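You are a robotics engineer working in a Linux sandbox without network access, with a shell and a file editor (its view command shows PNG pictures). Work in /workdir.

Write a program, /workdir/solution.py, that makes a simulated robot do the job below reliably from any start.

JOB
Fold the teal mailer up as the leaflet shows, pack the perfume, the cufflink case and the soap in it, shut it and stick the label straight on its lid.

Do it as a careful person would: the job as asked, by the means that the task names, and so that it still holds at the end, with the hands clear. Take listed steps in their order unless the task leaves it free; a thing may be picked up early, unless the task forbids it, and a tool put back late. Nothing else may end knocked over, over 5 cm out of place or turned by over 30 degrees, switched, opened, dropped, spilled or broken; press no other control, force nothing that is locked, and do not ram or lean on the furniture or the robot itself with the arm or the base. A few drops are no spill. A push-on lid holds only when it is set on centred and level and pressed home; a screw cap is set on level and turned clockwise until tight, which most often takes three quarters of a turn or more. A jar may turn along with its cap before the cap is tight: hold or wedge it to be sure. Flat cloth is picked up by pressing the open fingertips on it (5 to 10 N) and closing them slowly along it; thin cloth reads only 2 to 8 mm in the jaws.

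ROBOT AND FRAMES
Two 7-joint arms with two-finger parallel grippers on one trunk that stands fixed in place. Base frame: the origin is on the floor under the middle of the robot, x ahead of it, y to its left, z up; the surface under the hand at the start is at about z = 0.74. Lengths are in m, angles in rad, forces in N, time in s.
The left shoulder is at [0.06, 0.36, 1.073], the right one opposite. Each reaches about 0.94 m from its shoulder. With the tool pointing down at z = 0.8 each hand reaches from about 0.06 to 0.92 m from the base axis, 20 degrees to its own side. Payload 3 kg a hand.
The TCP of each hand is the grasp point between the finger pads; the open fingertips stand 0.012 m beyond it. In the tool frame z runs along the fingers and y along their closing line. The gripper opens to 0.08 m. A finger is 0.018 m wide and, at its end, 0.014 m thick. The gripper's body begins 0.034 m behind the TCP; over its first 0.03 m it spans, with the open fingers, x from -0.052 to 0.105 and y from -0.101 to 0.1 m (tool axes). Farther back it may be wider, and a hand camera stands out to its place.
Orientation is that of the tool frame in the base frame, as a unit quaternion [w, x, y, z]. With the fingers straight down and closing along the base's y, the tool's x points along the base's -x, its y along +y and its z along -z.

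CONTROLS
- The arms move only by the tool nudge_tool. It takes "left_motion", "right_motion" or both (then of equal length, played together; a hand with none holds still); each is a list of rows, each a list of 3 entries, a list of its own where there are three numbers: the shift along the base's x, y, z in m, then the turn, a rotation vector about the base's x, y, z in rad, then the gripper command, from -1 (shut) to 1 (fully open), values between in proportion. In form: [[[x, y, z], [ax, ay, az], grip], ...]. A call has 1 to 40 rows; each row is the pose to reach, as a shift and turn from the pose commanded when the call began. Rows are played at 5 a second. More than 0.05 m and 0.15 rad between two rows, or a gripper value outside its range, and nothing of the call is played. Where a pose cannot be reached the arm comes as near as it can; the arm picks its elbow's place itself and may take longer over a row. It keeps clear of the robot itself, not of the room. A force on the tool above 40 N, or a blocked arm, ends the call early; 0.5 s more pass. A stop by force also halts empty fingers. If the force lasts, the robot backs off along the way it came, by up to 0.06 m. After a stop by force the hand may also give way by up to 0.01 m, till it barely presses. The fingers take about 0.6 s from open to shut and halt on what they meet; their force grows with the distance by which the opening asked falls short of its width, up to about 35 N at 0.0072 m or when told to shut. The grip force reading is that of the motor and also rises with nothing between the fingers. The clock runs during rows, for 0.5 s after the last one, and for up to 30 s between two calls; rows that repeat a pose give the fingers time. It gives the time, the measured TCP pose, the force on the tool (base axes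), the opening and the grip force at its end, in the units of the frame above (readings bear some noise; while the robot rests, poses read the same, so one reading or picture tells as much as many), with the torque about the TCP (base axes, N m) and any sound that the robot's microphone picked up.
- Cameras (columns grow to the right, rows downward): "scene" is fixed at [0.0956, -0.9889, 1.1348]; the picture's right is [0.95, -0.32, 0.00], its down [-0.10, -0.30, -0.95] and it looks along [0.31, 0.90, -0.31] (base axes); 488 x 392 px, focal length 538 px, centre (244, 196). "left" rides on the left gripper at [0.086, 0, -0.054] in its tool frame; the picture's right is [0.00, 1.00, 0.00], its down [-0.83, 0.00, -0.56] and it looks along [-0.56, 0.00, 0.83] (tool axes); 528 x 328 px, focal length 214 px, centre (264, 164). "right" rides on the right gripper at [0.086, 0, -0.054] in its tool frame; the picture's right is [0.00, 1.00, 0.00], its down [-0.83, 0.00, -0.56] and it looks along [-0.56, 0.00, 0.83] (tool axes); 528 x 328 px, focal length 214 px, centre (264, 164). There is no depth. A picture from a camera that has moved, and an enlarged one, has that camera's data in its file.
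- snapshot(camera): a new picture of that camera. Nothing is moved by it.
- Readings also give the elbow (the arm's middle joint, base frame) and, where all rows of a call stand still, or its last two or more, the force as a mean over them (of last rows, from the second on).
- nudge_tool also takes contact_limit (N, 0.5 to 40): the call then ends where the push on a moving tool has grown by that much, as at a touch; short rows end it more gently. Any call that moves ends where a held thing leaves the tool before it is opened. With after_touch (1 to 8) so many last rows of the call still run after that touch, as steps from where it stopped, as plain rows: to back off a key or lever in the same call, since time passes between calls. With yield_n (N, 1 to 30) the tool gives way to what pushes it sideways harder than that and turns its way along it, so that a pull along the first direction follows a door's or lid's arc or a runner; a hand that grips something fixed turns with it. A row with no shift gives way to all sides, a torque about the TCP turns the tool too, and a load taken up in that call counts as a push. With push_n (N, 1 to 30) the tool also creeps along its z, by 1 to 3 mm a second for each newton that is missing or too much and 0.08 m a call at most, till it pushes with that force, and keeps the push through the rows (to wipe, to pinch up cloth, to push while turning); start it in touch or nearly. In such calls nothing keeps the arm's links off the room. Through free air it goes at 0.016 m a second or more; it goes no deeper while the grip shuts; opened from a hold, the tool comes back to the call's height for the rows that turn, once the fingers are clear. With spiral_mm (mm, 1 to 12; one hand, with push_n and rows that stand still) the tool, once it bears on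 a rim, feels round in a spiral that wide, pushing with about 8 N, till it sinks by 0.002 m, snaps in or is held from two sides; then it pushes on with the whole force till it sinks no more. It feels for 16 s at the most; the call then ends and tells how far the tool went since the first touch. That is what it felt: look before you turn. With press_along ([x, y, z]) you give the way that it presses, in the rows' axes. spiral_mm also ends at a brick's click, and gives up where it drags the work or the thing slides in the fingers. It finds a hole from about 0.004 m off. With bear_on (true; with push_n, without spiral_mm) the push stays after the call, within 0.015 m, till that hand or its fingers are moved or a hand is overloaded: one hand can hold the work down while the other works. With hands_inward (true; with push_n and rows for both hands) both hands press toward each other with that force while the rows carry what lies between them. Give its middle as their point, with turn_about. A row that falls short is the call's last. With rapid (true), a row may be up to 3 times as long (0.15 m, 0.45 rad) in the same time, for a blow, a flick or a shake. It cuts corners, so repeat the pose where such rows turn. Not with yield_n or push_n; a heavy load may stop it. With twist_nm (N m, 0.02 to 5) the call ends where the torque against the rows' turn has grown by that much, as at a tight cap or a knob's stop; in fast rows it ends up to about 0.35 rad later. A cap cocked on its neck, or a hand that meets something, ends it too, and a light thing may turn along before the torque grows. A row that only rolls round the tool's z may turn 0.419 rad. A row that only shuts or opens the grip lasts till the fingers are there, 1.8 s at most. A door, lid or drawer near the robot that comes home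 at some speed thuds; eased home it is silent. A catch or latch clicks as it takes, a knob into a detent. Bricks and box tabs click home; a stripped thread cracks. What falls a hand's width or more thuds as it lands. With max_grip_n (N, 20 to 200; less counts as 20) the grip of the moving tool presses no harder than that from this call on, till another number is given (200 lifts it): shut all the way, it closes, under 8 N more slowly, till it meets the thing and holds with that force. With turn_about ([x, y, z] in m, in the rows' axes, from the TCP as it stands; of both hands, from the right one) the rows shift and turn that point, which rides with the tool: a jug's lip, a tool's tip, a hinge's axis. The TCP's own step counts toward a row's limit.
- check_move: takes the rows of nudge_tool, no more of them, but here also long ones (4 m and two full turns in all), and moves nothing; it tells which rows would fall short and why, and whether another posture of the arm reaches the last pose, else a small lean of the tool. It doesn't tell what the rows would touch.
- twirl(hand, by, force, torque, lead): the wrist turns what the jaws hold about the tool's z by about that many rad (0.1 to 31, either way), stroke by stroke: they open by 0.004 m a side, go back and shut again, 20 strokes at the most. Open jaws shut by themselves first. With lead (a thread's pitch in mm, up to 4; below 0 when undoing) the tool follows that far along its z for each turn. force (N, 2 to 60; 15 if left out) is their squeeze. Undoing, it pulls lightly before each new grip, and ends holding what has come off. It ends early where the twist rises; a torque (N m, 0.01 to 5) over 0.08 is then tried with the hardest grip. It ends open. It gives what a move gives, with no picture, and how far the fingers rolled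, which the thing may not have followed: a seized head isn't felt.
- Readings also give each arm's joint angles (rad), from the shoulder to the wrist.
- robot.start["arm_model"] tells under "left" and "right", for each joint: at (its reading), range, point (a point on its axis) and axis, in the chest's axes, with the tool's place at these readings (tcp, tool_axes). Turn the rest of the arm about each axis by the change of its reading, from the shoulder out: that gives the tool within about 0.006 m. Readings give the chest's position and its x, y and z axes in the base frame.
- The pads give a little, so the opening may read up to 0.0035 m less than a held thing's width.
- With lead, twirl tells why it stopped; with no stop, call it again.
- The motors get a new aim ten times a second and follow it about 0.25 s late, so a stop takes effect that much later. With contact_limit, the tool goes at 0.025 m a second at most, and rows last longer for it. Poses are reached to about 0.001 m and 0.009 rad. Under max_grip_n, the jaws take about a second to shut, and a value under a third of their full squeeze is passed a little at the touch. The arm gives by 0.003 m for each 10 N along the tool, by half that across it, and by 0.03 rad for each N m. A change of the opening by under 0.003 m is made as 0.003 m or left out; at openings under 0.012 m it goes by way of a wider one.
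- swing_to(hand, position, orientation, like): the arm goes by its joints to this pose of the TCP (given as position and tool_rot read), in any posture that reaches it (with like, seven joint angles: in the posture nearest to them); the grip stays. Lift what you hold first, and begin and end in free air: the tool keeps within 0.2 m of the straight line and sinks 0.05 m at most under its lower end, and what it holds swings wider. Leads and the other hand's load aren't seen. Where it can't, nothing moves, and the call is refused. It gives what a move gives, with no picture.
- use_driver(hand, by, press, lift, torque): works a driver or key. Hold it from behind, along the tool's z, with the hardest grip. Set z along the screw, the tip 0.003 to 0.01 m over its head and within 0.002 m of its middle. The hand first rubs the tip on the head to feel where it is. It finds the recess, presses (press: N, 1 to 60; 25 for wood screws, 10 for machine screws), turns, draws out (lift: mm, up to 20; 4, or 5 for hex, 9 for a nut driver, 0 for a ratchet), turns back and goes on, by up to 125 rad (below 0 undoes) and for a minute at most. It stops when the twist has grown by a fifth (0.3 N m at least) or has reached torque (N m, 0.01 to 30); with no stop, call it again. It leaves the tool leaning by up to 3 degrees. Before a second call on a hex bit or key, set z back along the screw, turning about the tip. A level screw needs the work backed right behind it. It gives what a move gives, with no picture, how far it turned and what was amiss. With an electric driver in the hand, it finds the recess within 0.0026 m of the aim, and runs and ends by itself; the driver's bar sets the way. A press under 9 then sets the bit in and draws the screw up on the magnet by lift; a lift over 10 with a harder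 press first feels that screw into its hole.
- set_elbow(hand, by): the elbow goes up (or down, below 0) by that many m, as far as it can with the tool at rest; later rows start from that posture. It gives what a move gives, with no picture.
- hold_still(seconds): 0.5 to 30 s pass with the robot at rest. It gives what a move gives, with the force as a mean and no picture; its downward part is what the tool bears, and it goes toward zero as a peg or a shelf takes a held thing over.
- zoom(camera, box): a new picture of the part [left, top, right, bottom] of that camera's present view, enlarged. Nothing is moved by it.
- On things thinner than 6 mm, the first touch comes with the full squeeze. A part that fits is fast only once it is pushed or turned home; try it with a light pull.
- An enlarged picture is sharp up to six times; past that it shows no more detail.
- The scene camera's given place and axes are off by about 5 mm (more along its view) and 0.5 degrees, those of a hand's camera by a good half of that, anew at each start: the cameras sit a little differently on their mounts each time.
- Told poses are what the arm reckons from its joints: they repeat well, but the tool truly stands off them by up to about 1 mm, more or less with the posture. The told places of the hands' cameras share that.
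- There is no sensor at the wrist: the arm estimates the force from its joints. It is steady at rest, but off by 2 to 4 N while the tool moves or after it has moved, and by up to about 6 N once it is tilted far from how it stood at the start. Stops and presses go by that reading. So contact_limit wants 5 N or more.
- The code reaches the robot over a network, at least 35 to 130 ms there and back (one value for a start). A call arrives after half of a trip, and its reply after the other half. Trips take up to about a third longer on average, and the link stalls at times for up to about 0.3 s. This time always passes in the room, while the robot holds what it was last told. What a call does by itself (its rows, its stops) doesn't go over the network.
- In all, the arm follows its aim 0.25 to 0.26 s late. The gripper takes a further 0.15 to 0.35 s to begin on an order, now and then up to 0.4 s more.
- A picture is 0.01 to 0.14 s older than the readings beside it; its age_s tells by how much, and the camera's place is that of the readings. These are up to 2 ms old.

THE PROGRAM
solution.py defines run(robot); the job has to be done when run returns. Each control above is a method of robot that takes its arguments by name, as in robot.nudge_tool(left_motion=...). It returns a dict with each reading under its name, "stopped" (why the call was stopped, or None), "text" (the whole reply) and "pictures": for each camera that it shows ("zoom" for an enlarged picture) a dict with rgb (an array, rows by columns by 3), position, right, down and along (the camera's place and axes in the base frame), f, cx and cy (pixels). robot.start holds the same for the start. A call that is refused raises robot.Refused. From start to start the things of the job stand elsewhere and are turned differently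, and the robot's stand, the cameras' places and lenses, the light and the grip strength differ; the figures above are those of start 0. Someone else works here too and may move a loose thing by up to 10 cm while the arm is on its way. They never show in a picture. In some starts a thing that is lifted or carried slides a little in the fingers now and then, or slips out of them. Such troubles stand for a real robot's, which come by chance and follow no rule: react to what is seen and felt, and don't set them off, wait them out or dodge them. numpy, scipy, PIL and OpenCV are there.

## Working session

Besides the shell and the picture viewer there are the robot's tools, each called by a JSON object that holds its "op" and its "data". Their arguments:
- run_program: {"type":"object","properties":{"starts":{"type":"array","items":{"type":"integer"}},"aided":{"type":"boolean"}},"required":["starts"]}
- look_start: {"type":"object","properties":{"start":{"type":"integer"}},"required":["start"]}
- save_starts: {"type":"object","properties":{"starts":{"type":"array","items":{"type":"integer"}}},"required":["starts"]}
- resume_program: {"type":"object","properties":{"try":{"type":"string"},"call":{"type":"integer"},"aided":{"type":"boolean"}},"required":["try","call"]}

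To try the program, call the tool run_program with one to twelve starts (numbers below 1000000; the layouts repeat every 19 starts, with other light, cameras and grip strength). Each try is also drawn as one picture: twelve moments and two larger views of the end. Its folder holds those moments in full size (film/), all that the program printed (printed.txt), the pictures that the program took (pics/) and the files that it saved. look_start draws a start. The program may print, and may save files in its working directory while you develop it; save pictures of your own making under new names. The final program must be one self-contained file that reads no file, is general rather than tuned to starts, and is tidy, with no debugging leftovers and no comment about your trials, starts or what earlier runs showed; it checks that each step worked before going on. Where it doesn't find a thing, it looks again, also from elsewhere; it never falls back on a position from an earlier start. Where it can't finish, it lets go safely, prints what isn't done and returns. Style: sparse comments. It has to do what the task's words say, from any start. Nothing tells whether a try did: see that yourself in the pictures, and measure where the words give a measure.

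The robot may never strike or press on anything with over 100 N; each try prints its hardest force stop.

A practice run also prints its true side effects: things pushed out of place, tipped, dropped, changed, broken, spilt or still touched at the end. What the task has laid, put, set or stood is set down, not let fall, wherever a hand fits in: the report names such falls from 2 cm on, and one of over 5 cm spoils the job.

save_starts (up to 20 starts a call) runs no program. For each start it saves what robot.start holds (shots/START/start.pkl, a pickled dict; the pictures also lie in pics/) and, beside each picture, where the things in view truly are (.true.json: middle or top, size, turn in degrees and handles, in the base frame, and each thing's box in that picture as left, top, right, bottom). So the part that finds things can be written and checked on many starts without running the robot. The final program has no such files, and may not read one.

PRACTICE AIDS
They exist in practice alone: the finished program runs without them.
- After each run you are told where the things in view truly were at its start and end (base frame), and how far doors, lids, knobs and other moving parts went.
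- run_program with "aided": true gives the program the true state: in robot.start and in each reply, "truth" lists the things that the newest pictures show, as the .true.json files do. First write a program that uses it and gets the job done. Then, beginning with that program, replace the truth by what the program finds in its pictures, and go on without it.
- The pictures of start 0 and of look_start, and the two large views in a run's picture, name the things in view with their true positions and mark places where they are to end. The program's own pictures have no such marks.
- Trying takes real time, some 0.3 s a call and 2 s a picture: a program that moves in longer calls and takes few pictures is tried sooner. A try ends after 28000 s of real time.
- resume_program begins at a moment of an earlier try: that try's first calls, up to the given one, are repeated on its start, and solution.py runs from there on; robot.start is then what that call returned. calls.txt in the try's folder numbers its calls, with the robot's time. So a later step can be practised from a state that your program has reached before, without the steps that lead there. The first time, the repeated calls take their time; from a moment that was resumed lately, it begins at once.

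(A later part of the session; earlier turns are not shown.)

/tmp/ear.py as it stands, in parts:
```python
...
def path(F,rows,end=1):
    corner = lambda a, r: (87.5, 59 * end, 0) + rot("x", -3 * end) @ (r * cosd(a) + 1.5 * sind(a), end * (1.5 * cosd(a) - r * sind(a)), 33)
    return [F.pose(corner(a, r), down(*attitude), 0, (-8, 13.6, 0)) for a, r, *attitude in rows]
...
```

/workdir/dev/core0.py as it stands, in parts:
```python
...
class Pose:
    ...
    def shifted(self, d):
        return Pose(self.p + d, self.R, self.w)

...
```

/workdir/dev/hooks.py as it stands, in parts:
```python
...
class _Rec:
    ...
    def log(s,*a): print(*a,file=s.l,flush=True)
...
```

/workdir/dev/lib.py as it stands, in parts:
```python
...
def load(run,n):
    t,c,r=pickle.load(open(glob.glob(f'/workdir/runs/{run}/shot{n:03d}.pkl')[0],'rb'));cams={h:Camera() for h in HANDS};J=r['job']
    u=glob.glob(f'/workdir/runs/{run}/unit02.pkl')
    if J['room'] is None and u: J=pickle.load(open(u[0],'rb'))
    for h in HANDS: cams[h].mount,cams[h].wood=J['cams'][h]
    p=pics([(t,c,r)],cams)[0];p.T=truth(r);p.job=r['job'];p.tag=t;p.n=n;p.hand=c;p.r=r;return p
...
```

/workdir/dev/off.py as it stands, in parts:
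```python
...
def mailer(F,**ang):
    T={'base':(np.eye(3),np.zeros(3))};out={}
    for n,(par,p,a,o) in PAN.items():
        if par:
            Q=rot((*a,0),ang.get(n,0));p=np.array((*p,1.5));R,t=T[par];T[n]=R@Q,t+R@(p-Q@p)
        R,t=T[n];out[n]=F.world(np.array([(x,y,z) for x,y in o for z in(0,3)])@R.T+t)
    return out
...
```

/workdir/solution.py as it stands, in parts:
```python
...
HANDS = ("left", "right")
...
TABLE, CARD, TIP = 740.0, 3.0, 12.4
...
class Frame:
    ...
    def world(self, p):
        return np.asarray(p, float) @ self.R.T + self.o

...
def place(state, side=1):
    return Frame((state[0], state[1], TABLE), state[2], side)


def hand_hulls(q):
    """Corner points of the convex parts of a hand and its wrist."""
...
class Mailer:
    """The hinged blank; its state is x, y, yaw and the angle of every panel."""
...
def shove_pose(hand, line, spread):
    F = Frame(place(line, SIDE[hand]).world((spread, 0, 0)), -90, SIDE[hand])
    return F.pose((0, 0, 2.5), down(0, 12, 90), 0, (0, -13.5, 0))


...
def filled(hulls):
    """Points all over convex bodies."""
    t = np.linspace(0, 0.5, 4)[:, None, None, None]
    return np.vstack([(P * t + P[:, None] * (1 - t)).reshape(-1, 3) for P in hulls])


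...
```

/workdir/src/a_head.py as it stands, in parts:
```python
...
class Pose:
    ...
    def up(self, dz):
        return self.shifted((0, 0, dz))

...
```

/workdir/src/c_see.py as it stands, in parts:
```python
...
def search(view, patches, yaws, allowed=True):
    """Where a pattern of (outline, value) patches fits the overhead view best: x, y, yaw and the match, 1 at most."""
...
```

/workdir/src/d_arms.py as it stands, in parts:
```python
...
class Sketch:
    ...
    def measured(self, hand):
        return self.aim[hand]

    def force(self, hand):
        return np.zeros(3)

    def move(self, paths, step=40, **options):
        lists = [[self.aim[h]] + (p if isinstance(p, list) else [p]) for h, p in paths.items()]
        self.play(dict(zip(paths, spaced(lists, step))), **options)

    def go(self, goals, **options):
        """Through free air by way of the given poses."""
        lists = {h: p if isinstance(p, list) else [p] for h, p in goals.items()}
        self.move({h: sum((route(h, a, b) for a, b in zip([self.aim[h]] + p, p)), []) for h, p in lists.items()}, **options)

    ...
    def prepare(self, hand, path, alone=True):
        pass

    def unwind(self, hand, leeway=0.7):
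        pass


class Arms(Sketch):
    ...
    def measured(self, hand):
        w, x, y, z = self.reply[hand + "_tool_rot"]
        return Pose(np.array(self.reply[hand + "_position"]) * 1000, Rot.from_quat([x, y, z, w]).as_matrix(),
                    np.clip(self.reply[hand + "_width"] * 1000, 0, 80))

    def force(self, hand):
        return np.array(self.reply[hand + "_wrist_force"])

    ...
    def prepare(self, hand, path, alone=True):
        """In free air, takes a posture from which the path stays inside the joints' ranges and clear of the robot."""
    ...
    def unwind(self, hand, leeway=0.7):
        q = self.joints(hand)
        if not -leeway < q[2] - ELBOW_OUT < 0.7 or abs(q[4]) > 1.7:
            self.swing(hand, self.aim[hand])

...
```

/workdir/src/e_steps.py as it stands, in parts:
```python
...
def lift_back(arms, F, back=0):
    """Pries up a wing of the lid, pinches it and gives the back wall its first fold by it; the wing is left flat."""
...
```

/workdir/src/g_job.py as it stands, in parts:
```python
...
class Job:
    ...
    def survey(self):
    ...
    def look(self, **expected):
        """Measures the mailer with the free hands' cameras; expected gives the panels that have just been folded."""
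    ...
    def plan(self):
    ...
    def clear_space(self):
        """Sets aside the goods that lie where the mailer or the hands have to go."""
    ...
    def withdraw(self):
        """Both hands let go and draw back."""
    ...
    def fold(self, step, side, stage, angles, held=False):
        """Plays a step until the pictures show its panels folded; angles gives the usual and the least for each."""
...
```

```bash
cd /workdir && cat src/f_plan.py; cat dev/x_land2.py; ls runs/09[0-4]* -d; for r in runs/09[0234]*; do echo == $r; cut -c1-200 $r/printed.txt | head -20; done
```

```text
def crowding(gap, wanted):
    return np.maximum(wanted - gap, 0) ** 2


def filled(hulls):
    """Points all over convex bodies."""
    t = np.linspace(0, 0.5, 4)[:, None, None, None]
    return np.vstack([(P * t + P[:, None] * (1 - t)).reshape(-1, 3) for P in hulls])


def hand_gap(q, blocks):
    return min((b.gap(filled(hand_hulls(q))).min() for b in blocks), default=np.inf)


def underside(P):
    """Thins points to the lowest one over each patch of table."""
    P = P[np.argsort(P[:, 2])]
    return P[np.unique(np.round(P[:, :2] / 14) @ (1000, 1), return_index=True)[1]]


def swept(steps):
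    """The room that the hands need for (step, side) pairs, about a mailer at the origin that faces the robot."""
    sketch = Sketch({h: ready(place((0, 0, -90)), h) for h in HANDS})
    for step, side in steps:
        step(sketch, place((0, 0, -90), side))
    poses = sketch.poses[:1]
    for q in sketch.poses:
        if (q.gap(poses[-1]) > (10, 0.08)).any():
            poses.append(q)
    return underside(np.vstack([underside(filled(hand_hulls(q))) for q in poses]))


class Room:
    """The table's edges and what stands on it."""

    def __init__(self, front, left, foot, label):
        self.front, self.left, self.leaflet, self.label = front, left, place(foot), label

    def gap(self, P, blocks=()):
        """From points to the nearest of the robot's stand, the leaflet, the label's feeder and the given blocks."""
        gaps = [box_gap(P, (0, 0, TABLE - 50), (145, 500, 52)),
                box_gap(self.leaflet.local(P) @ rot("x", -30), (0, 100, 150), (225, 100, 165)),
                box_gap(self.label.frame().local(P), (0, 29, 0), (60, 71, 70))]
        return np.min(gaps + [b.gap(P) for b in blocks], 0)

    def inside(self, P):
        """How far points lie from the table's edges and the leaflet's foot."""
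        return np.min([P[..., 0] - self.front, self.left - P[..., 1],
                       box_gap(self.leaflet.local(P), (0, 200, 0), (225, 200, 100))], 0)


class Stage:
    """Where the mailer may lie for some steps: clear of everything, and where the arms have room in their joints."""

    def __init__(self, room, steps, body, nearest, farthest, ideal):
        self.room, self.nearest, self.farthest, self.ideal = room, nearest, farthest, ideal
        self.cloud = underside(np.vstack([swept(steps), body]))

    def cost(self, spots, turn=0):
        x, gap = spots[:, 0], self.room.gap(self.cloud @ rot("z", turn).T + np.pad(spots, ((0, 0), (0, 1)))[:, None]).min(1)
        return (crowding(gap, 25) + crowding(x - self.nearest, 25) + crowding(self.farthest - x, 25)
                + (((spots - self.ideal) / (14, 20)) ** 2).sum(1))

    def choose(self, near):
        """The best spot, with a liking for staying near the last one."""
        best = np.array((450.0, 20.0))
        for step, n in ((25, 8), (5, 4)):
            spots = best + step * np.mgrid[-n:n + 1, -n:n + 1].reshape(2, -1).T
            best = spots[(self.cost(spots) + 0.1 * np.linalg.norm(spots - near[:2], axis=1)).argmin()]
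        self.spot = np.r_[best, -90]
        if self.suits(near, 20):
            self.spot = np.r_[near[:2], -90]
        return self.spot

    def suits(self, state, leeway=90, straight=6):
        turn = wrap(state[2] + 90)
        return self.cost(state[None, :2], turn)[0] - self.cost(self.spot[None, :2])[0] + straight * turn ** 2 < leeway


class Slide:
    """Strokes that take the blank to a spot, round whatever is in the way; places are those of its middle."""

    STEP, MIDDLE, FOLLOWS = np.array((12, 12, 7.5)), np.array((0, 50, 0)), np.array((0.9, 0.9, 0.72))

    def __init__(self, room, mailer, spot, blocks):
        self.room, self.mailer, self.blocks = room, mailer, blocks
        goal = self.middle(spot)
        self.first = goal - self.STEP * np.round((goal - (room.front + 45, -400, -270)) / self.STEP)
        self.nodes = self.first + self.STEP * np.moveaxis(np.mgrid[:28, :58, :48], 0, -1)
        free, toll = room.gap(grid(1), blocks), []
        rim = mailer.rim(np.r_[0, 0, 0, mailer.state[3:]])[0]
        rim = underside(rim[mailer.cut & (rim[:, 2] < TABLE + 80)]) - self.MIDDLE
        for nodes in np.moveaxis(self.nodes, 2, 0):
            P = nodes[:, :, None, :2] + (rim @ rot("z", nodes[0, 0, 2]).T)[:, :2]
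            gap = ndimage.map_coordinates(free, np.moveaxis(P - (GRID_X[0], GRID_Y[0]), -1, 0) / CELL, order=0).min(-1)
            toll.append((crowding(gap, 25) + crowding(nodes[..., 0] - room.front, 75)) / 100)
        self.toll = np.stack(toll, -1)
        self.rest = np.where(np.abs(self.nodes - goal).max(-1) < 1, 0.0, 1e6)
        lengths = np.linalg.norm(np.mgrid[-1:2, -1:2, -1:2].T * (1, 1, 2), axis=-1).T
        for _ in range(80):
            self.rest = np.minimum(self.rest, self.toll + ndimage.grey_erosion(self.rest, structure=-lengths, mode="nearest"))

    def middle(self, state):
        return np.r_[place(state).world(self.MIDDLE)[:2], wrap(state[2] + 90) - 90]

    def stroke(self, state):
        """The next stroke's two lines and spread, and where it should leave the blank."""
        now = self.middle(state)
        way = self.nodes - now
        near = (np.hypot(way[..., 0], way[..., 1]) < 170) & (np.abs(way[..., 2]) < (44 if self.mailer["back"] < 15 else 12))
        steps = np.abs(way[near] / self.STEP)
        along = (now + way[near] * np.linspace(0.1, 1, 10)[:, None, None] - self.first) / self.STEP
        toll = ndimage.map_coordinates(self.toll, np.moveaxis(along, -1, 0), order=1, mode="nearest").mean(0)
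        order = np.argsort(self.rest[near] + 0.6 * np.linalg.norm(steps * (1, 1, 2), axis=1) + 0.8 * toll * steps.max(1))
        options = []
        for end in self.nodes[near][order[np.arange(16) ** 2]]:
            after = np.r_[place(end).world(-self.MIDDLE)[:2], end[2]]
            options.append((*max(self.holds(state, after), key=lambda hold: hold[0]), after))
            if options[-1][0] > 8:
                break
        return max(options, key=lambda option: option[0])[1:]

    def holds(self, before, after):
        """Ways to press on the blank for a stroke, each with the room that it leaves."""
        flat = [(y, 105, skew) for y in (15, 50, 85, 115) for skew in (0, -20, 20)]
        for y, spread, skew in flat if self.mailer["back"] < 15 else [(-22, 192, wrap(before[2] + 90))]:
            ends = [place(s).world((0, y, 0))[:2] for s in (before, after)]
            way = np.r_[ends[1] - ends[0], wrap(after[2] - before[2])] / self.FOLLOWS
            a = np.r_[ends[0], -90 + skew * max(0, 1 - abs(way[2]) / 60) - way[2] / 2]
            room = 20
            for line, state in ((a, before), (a + way, after)):
                for h in HANDS:
                    tip = place(line, SIDE[h]).world((spread, 0, 0))
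                    room = min(room, tip[0] - self.room.front - 8, self.mailer.depth(place(state).local(tip)) - 4,
                               self.room.gap(np.vstack(hand_hulls(shove_pose(h, line, spread))), self.blocks).min())
            yield room - 0.02 * (y + abs(skew)), a, a + way, spread


VARIANTS = {"base": (0, 12, 90), "yaw15": (15, 12, 105), "corner": (0, 15, 58), "lean22": (0, 22, 90)}
def vpose(hand, line, spread, v):
    F = Frame(place(line, SIDE[hand]).world((spread, 0, 0)), -90, SIDE[hand]);R = down(*VARIANTS[v])
    P = np.array([(sx * 5.25 + 3.5 * cosd(a), sy * 10 + 3.5 * sind(a), 0) for sx in (-1, 1) for sy in (-1, 1) for a in range(0, 360, 10)])
    z = (P @ R.T)[:, 2]
    return F.pose((0, 0, 2.5), R, 0, P[z < z.min() + 1e-3].mean(0))
def run(robot):
    arms = Arms(robot);rng = np.random.default_rng();f = open("x.txt", "w")
    line = np.array((425.0, -16, -91))
    for block in range(12):
        v = ("base", "corner", "yaw15")[block % 3];q = {h: vpose(h, line, 191, v) for h in HANDS}
        arms.go({h: q[h].up(20) for h in HANDS})
        arms.move({h: [q[h].up(z) for z in (12, 5)] for h in HANDS})
        for i in range(15):
            D = [np.r_[rng.uniform(-3, 3, 2), 0] for _ in range(4)]
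            try:
                arms.move({h: sum(([(q[h].shifted(D[k - 1]) if k else arms.aim[h].up(q[h].p[2] - arms.aim[h].p[2])).up(2)] + [q[h].shifted(D[k]).up(z) for z in (5, 2.5, 1, 0, -1, -2, -2, -2)] for k in range(4)), []) for h in HANDS})
                print("ok", v, *(f"{arms.force(h)[2]:.1f}" for h in HANDS), *(f"{arms.measured(h).p[2] - q[h].p[2]:.1f}" for h in HANDS), file=f, flush=True)
            except Stopped as e:
                print("STOP", v, str(e)[:90], arms.reply["time_s"], file=f, flush=True)
        arms.move({h: [arms.aim[h].up(6), arms.aim[h].up(20)] for h in HANDS})
runs/090_start143
runs/091_start136
runs/091_start139
runs/091_start141
runs/091_start142
runs/091_start143
runs/091_start144
runs/091_start145
runs/091_start146
runs/092_start143
runs/093_start143
runs/094_start139
== runs/090_start143
first None [0.4196, 0.175, 0.7576] [0.4103, -0.2069, 0.7571] [-2.7, -1.7, 6.4] [-2.2, 0.4, 7.1]
11 stopped in row 28 (left hand): the force on the tool passed its limit at 40 N (the reading [0.4168, 0.1767, 0.7576] [0.4072, -0.2048, 0.7569]
32 stopped in row 20 (left hand): the force on the tool passed its limit at 118 N (the readin [0.4149, 0.1754, 0.7575] [0.4055, -0.2054, 0.7574]
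36 stopped in row 20 (right hand): the force on the tool passed its limit at 40 N (the readin [0.4123, 0.1751, 0.7578] [0.4033, -0.2065, 0.7585]
end [0.4114, 0.177, 0.7571] [0.4021, -0.2049, 0.7568] [0.0, -0.8, 7.7] [-2.3, -0.7, 9.6]
== runs/092_start143
== runs/093_start143
== runs/094_start139
```

```bash
cd /workdir && cat > /tmp/cnt.py <<'E'
import glob,re,sys,collections
C=collections.Counter();S=[]
for d in sorted(sum((glob.glob(f'runs/{a}_*') for a in ('076','080','081','083','084','105','106')),[])):
    try: L=open(d+'/log.txt').read().split('\n')
    except: continue
    u=0;yaw=None;C['starts']+=1;post=[]
    for l in L:
        m=re.match(r'#### unit (\d+)',l)
        if m: u=int(m[1])
        m=re.search(r'mailer=(\S+)',l)
        if 'shove+6' in l:
            C[f'shove u{u}']+=1
            if abs(yaw+90)<=1: C[f'aligned u{u}']+=1
        if m: yaw=int(m[1].split(',')[3])
        if yaw is None and '>survey' in l: yaw=int(l.split()[1].split(',')[2])
        if 'force on the tool' in l and not l.startswith('  '):
            S.append((d[5:],u,l.split()[2],re.search(r'row \d+',l)[0],re.search(r'(left|right) hand',l)[1],re.search(r'at (\d+) N',l)[1],yaw))
print(C)
for s in S: print(*s)
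E
python3 /tmp/cnt.py; cat dev/x_land.py | head -40; cat runs/093*/x.txt | sort | cut -c1-100 | grep STOP; cat runs/092*/x.txt | grep STOP | cut -c1-130; cat runs/094*/x.txt 2>/dev/null | cut -c1-60 | sort | uniq -c | sort -rn | head
```

```text
VARIANTS = {"base": (0, 12, 90), "yaw15": (15, 12, 105), "corner": (0, 15, 58), "lean22": (0, 22, 90)}
def vpose(hand, line, spread, v):
    F = Frame(place(line, SIDE[hand]).world((spread, 0, 0)), -90, SIDE[hand]);R = down(*VARIANTS[v])
    P = np.array([(sx * 5.25 + 3.5 * cosd(a), sy * 10 + 3.5 * sind(a), 0) for sx in (-1, 1) for sy in (-1, 1) for a in range(0, 360, 10)])
    z = (P @ R.T)[:, 2]
    return F.pose((0, 0, 2.5), R, 0, P[z < z.min() + 1e-3].mean(0))
def run(robot):
    job = Job(robot);arms = job.arms;rng = np.random.default_rng();f = open("x.txt", "w")
    job.survey();job.plan();job.clear_space();job.look()
    job.fold(lambda arms, F: lift_back(arms, F, max(0, job.mailer["back"])), -1, "lift", {"back": (43, 33), "left wing": (15, 0)})
    job.bring("front")
    for block in range(12):
        v = list(VARIANTS)[block % 4];s = job.mailer.state
        line = np.r_[place(s).world((0, -22, 0))[:2], s[2]];q = {h: vpose(h, line, 192, v) for h in HANDS}
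        try:
            arms.go({h: q[h].up(70) for h in HANDS})
            for h in HANDS: arms.unwind(h, 0.3);arms.prepare(h, [q[h]], alone=False)
            arms.move({h: [q[h].up(z) for z in (28, 12, 5)] for h in HANDS})
        except Stopped as e:
            print("setup", v, e, file=f);job.withdraw();job.look();continue
        for i in range(10):
            D = [np.r_[rng.uniform(-3, 3, 2), 0] for _ in range(4)]
            try:
                arms.move({h: sum(([(q[h].shifted(D[k - 1]) if k else arms.aim[h].up(q[h].p[2] - arms.aim[h].p[2])).up(2)] + [q[h].shifted(D[k]).up(z) for z in (5, 2.5, 1, 0, -1, -2, -2, -2)] for k in range(4)), []) for h in HANDS})
                print("ok", v, *(f"{arms.force(h)[2]:.1f}" for h in HANDS), f"{s[2]:.1f}", file=f, flush=True)
            except Stopped as e:
                print("STOP", v, str(e)[:90], file=f, flush=True)
        with suppress(Stopped): arms.move({h: [arms.aim[h].up(6), arms.aim[h].up(80)] for h in HANDS})
        job.withdraw();job.look()
STOP corner stopped in row 19 (left hand): the force on the tool passed its limit at 223 N (the read
STOP corner stopped in row 29 (left hand): the force on the tool passed its limit at 179 N (the read
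STOP corner stopped in row 9 (left hand): the force on the tool passed its limit at 146 N (the readi
STOP base stopped in row 19 (left hand): the force on the tool passed its limit at 221 N (the readin 267.6
      4 ok old 4.1 0.1
      4 ok new 3.6 0.0
      3 ok old 3.9 0.0
      3 ok new 5.0 0.0
      2 ok old 5.3 0.0
      2 ok old 4.5 0.0
      2 ok old 4.4 -0.1
      2 ok old 3.7 0.1
      2 ok old 3.4 0.0
      2 ok new 4.9 -0.1Traceback (most recent call last):
  File "/tmp/cnt.py", line 17, in <module>
    S.append((d[5:],u,l.split()[2],re.search(r'row \d+',l)[0],re.search(r'(left|right) hand',l)[1],re.search(r'at (\d+) N',l)[1],yaw))
                                                                                                   ~~~~~~~~~~~~~~~~~~~~~~~~~~^^^
TypeError: 'NoneType' object is not subscriptable
```

```bash
cd /workdir && sed -i "s/re.search(r'at (\\\\d+) N',l)\[1\]/re.findall(r'at (\\\\d+) N',l)/" /tmp/cnt.py && python3 /tmp/cnt.py; for d in runs/091_*; do echo $d $(cut -d' ' -f1,5 $d/x.txt | sort | uniq -c | tr -s ' ' | tr '\n' ';'); done; grep -n STOP runs/093*/x.txt runs/092*/x.txt | cut -c1-60;  grep -n STOP runs/093*/x.txt runs/092*/x.txt | awk '{print $NF}'
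```

```text
Counter({'shove u5': 155, 'starts': 74, 'shove u6': 59, 'aligned u6': 37, 'aligned u5': 6})
076_start1 5 shove+10 row 24 right ['41'] -88
076_start17 10 lock_side+24 row 12 left ['44'] -95
076_start17 10 lock_side+22 row 18 right ['49'] -89
076_start17 10 lock_side+22 row 18 right ['40'] -87
076_start17 10 lock_side+22 row 18 right ['40'] -89
076_start3 5 lift_back+18 row 10 right ['40'] -94
076_start7 10 lock_side+24 row 12 left ['42'] -94
076_start7 10 lock_side+22 row 18 right ['54'] -89
076_start7 10 lock_side+24 row 8 left ['48'] -92
076_start7 10 lock_side+22 row 18 right ['44'] -89
080_start23 15 set_down+2 row 15 left [] -90
080_start25 6 feel_edge+2 row 7 left ['40'] -90
080_start25 6 feel_edge+2 row 7 left ['40'] -92
080_start28 3 withdraw+4 row 6 left [] -122
080_start31 7 look+8 row 2 right ['40'] -90
080_start37 6 feel_edge+2 row 7 left ['40'] -92
081_start19 9 feel_edge+2 row 9 left ['40'] -90
081_start32 16 withdraw+4 row 6 left [] -90
081_start33 14 withdraw+4 row 5 left [] -90
081_start33 19 _bad_shut+27 row 17 right ['40'] -79
081_start35 3 withdraw+4 row 5 left [] 128
081_start35 3 withdraw+4 row 5 left ['41'] 128
083_start115 6 fold_front+12 row 6 left ['40'] -93
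083_start115 14 pinch_wall+5 row 5 right ['40'] -90
083_start121 15 set_down+2 row 6 left [] -90
084_start124 3 set_down+2 row 8 left [] -106
084_start134 15 set_down+2 row 15 left [] -90
084_start135 6 fold_front+11 row 6 right ['43'] -93
105_start160 5 lift_back+19 row 9 right ['40'] -91
106_start171 6 fold_front+11 row 6 right ['40'] -93
106_start171 9 feel_edge+2 row 9 left ['40'] -90
106_start172 6 feel_edge+2 row 9 left ['40'] -94
106_start177 6 feel_edge+2 row 9 left ['40'] -92
106_start181 6 shove+10 row 2 left ['580'] -86
runs/091_start136 10 ok -89.5; 20 ok -89.6; 20 ok -90.0; 30 ok -90.2; 10 ok -90.3; 10 ok -90.5; 20 ok -90.6;
runs/091_start139 30 ok -91.4; 30 ok -91.5; 10 ok -91.6; 30 ok -91.7; 20 ok -91.8;
runs/091_start141 10 ok -91.2; 10 ok -91.4; 10 ok -91.5; 20 ok -91.6; 20 ok -91.7; 10 ok -91.8; 10 ok -91.9; 10 ok -92.0; 10 ok -92.1; 10 ok -92.3;
runs/091_start142 10 ok -90.4; 10 ok -90.5; 10 ok -90.6; 40 ok -90.7; 20 ok -90.8; 10 ok -90.9; 20 ok -91.0;
runs/091_start143 10 ok -89.8; 10 ok -90.0; 10 ok -90.1; 20 ok -90.3; 10 ok -90.6; 10 ok -90.9; 10 ok -91.0; 10 ok -91.2; 10 ok -91.3; 20 ok -91.4;
runs/091_start144 10 ok -89.2; 10 ok -89.4; 20 ok -89.7; 10 ok -89.9; 10 ok -90.0; 10 ok -90.1; 20 ok -90.2; 20 ok -90.3; 10 ok -90.6;
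runs/091_start145 10 ok -91.6; 20 ok -91.8; 20 ok -91.9; 30 ok -92.1; 10 ok -92.3; 30 ok -92.4;
runs/091_start146 30 ok -90.6; 10 ok -90.7; 30 ok -90.8; 30 ok -90.9; 20 ok -91.0;
runs/093_start143/x.txt:37:STOP corner stopped in row 19 (le
runs/093_start143/x.txt:40:STOP corner stopped in row 29 (le
runs/093_start143/x.txt:64:STOP corner stopped in row 9 (lef
runs/092_start143/x.txt:13:STOP base stopped in row 19 (left
461.5
483.4
670.9
267.6
```

```bash
cd /workdir && for d in runs/106_* runs/084_start124 runs/105_start162; do echo $d $(( ${d##*start} % 19 )) $(grep -h "  room" $d/log.txt | cut -c1-36) $(grep -h "spots" $d/log.txt | cut -c9-150); done; cat runs/106_start181/film/*.json 2>/dev/null | head -5; ls runs/106_start181/film | head -20
```

```text
runs/106_start170 18 room 192.0 500.0 676,-4,-84 cal=0. lift:355,-25(23) front:460,-5(1) back:400,-25(28) left:460,-15(19) right:460,-15(21) finish:460,-15(9) aside:495,-110(1) cpu=1.6
runs/106_start171 0 room 192.0 500.0 640,48,-84 cal=0. lift:325,-25(48) front:460,-5(1) back:370,-35(54) left:430,-20(43) right:480,-15(11) finish:445,-35(21) aside:495,-115(1) cpu=1.6
runs/106_start172 1 room 244.0 500.0 724,156,-90 cal=0 lift:405,-20(2) front:460,-5(1) back:460,-5(1) left:460,-5(18) right:460,-5(20) finish:495,65(11) aside:500,-110(1) cpu=1.7
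runs/106_start173 2 room 196.0 452.0 716,-108,-90 cal= lift:395,-20(4) front:460,-5(1) back:460,-5(1) left:460,-5(18) right:460,-5(20) finish:460,-5(8) aside:495,-110(1) cpu=1.7
runs/106_start174 3 room 296.0 452.0 768,28,-84 cal=0. lift:420,-20(1) front:460,-5(1) back:460,-5(1) left:460,-5(18) right:460,-5(20) finish:460,-5(8) aside:495,-110(1) cpu=1.6
runs/106_start175 4 room 296.0 648.0 816,200,-90 cal=0 lift:430,5(1) front:455,30(4) back:455,50(7) left:510,45(6) right:450,105(43) finish:500,65(103) aside:505,-75(8) cpu=1.7
runs/106_start176 5 room 244.0 500.0 704,120,-80 cal=0 lift:400,-20(3) front:460,-5(1) back:435,-15(7) left:495,-10(3) right:495,-10(10) finish:495,-10(0) aside:500,-110(1) cpu=1.7
runs/106_start177 6 room 240.0 552.0 712,156,-78 cal=0 lift:420,-20(1) front:420,-20(14) back:420,-20(14) left:505,-5(1) right:515,35(1) finish:405,10(47) aside:495,-115(1) cpu=1.7
runs/106_start178 7 room 244.0 652.0 716,272,-90 cal=0 lift:395,65(14) front:460,65(11) back:455,145(57) left:515,50(6) right:575,85(26) finish:525,90(23) aside:560,-40(39) cpu=1.6
runs/106_start179 8 room 196.0 548.0 668,216,-96 cal=0 lift:330,-10(46) front:460,0(1) back:400,10(25) left:470,25(14) right:470,25(13) finish:480,115(35) aside:500,-110(1) cpu=1.6
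runs/106_start180 9 room 348.0 600.0 808,256,-100 cal= lift:430,5(1) front:505,0(6) back:505,0(6) left:505,0(1) right:505,50(3) finish:575,95(52) aside:505,-110(1) cpu=1.7
runs/106_start181 10 room 396.0 552.0 868,76,-84 cal=0. lift:445,-15(5) front:550,0(34) back:480,0(1) left:510,0(1) right:510,0(2) finish:490,60(11) aside:500,-110(1) cpu=1.6
runs/084_start124 10 room 396.0 548.0 864,76,-84 cal=0. lift:445,-15(5) front:550,0(34) back:480,0(1) left:510,0(1) right:510,0(2) finish:490,55(11) aside:500,-110(1) cpu=1.6
runs/105_start162 10 room 396.0 552.0 864,80,-84 cal=0. lift:445,-15(5) front:550,0(34) back:480,0(1) left:510,0(1) right:510,0(2) finish:490,60(11) aside:500,-110(1) cpu=1.4
00_0s.png
01_36s.png
02_70s.png
03_108s.png
04_159s.png
05_229s.png
06_288s.png
07_402s.png
08_560s.png
09_695s.png
10_817s.png
11_927s.png
```

```bash
cd /workdir; cat xb; ./build final; cat > /tmp/g.py <<'E'
import sys;sys.path.insert(0,'/workdir')
from solution import *
import pickle
S=pickle.load(open('/workdir/runs/106_start181/unit06.pkl','rb'))
m=Mailer();m.state=S['mailer'].copy();print(m.state.round())
for bw in (35,46,55):
  m['back']=bw
  rim=m.rim(m.state)[0];rim=rim[rim[:,2]>TABLE+12]
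  for y in (-40,-22,0,15,25,40):
    line=np.r_[place(m.state).world((0,y,0))[:2],m.state[2]]
    print(bw,y,[round(float(np.linalg.norm(filled(hand_hulls(shove_pose(h,line,192)))[:,None]-rim,axis=-1).min())) for h in HANDS],end='; ')
  print()
q=shove_pose('left',np.array((427,-11,-90.)),192);print(q.p,q.R.round(2),q.p+12.4*q.R[:,2])
E
python3 /tmp/g.py; cp dev/final_v2.py solution.py; grep -n "def depth" -A8 src/*.py; grep -n "def down" -A8 src/*.py
```

```text
#!/bin/bash
cd /workdir; cat src/*.py dev/$1.py > solution.py; echo "$2" >> solution.py; python3 -m py_compile solution.py
[449. -11. -90.   0.   0.  46.  -1.   0.   0.   0.   0.   0.   0.  -0.
   0.   1.   0.   0.   0.   9.]
35 -40 [43, 42]; 35 -22 [36, 35]; 35 0 [34, 32]; 35 15 [36, 35]; 35 25 [36, 35]; 35 40 [36, 35]; 
46 -40 [40, 39]; 46 -22 [33, 32]; 46 0 [33, 32]; 46 15 [34, 33]; 46 25 [34, 33]; 46 40 [33, 32]; 
55 -40 [37, 36]; 55 -22 [31, 30]; 55 0 [34, 32]; 55 15 [32, 31]; 55 25 [33, 31]; 55 40 [34, 31]; 
[416.37311236 181.         757.43583808] [[-0.    0.98 -0.21]
 [ 1.    0.   -0.  ]
 [-0.   -0.21 -0.98]] [413.79500739 181.         745.30680783]
src/b_shapes.py:146:    def depth(self, p):
src/b_shapes.py-147-        """How far inside the flat blank's outline a point lies."""
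src/b_shapes.py-148-        rim = np.vstack([P for P, _ in self.borders] * 2)[self.cut]
src/b_shapes.py-149-        inside = any(self.within(i, p[None])[0] for i in range(len(self.panels)))
src/b_shapes.py-150-        return np.linalg.norm(rim - p, axis=1).min() * (1 if inside else -1)
src/b_shapes.py-151-
src/b_shapes.py-152-    def placements(self, state):
src/b_shapes.py-153-        F = place(state)
src/b_shapes.py-154-        T = {None: (F.R, F.o)}
src/a_head.py:52:def down(cam, lean=0, toward=0):
src/a_head.py-53-    """Fingers down with the camera toward the azimuth cam; the wrist leans toward another azimuth."""
src/a_head.py-54-    return rot((-sind(toward), cosd(toward), 0), lean) @ rot("z", cam) @ np.diag([1.0, -1.0, -1.0])
src/a_head.py-55-
src/a_head.py-56-
src/a_head.py-57-class Pose:
src/a_head.py-58-    """TCP, tool axes and jaw opening."""
src/a_head.py-59-
src/a_head.py-60-    def __init__(self, p, R, w=0.0):
```

```bash
cd /workdir && cat > dev/x_edge.py <<'E'


def run(robot):
    job = Job(robot);arms = job.arms;rng = np.random.default_rng();f = open("x.txt", "w")
    job.survey();job.plan();job.clear_space();job.look()
    job.fold(lambda arms, F: lift_back(arms, F, max(0, job.mailer["back"])), -1, "lift", {"back": (43, 33), "left wing": (15, 0)})
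    first = int(rng.integers(4))
    for block in range(12):
        y = (-22, 25, -38, 0)[(block + first) % 4];s = job.mailer.state
        line = np.r_[place(s).world((0, y, 0))[:2], s[2]];q = {h: shove_pose(h, line, 192) for h in HANDS}
        try:
            arms.go({h: q[h].up(70) for h in HANDS})
            for h in HANDS: arms.unwind(h, 0.3);arms.prepare(h, [q[h]], alone=False)
            arms.move({h: [q[h].up(z) for z in (28, 12, 5)] for h in HANDS})
        except Stopped as e:
            print("setup", y, e, file=f);job.withdraw();job.look();continue
        for i in range(11):
            D = [np.r_[rng.uniform(-3, 3, 2), 0] for _ in range(5)]
            try:
                arms.move({h: sum(([(q[h].shifted(D[k - 1]) if k else arms.aim[h].up(q[h].p[2] - arms.aim[h].p[2])).up(2)] + [q[h].shifted(D[k]).up(z) for z in (4, 1.5, 0, -1, -2, -2, -2)] for k in range(5)), []) for h in HANDS})
                print("ok", y, f"{line[0] - job.room.front:.0f}", f"{s[2]:.1f}", *(f"{arms.force(h)[2]:.1f}" for h in HANDS), file=f, flush=True)
            except Stopped as e:
                print("STOP", y, f"{line[0] - job.room.front:.0f}", f"{s[2]:.1f}", str(e)[:80], *(arms.measured(h).p.round() for h in HANDS), file=f, flush=True)
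        with suppress(Stopped): arms.move({h: [arms.aim[h].up(6), arms.aim[h].up(80)] for h in HANDS})
        job.withdraw();job.look()
E
./xb x_edge ""
```

```text
(no output)
```

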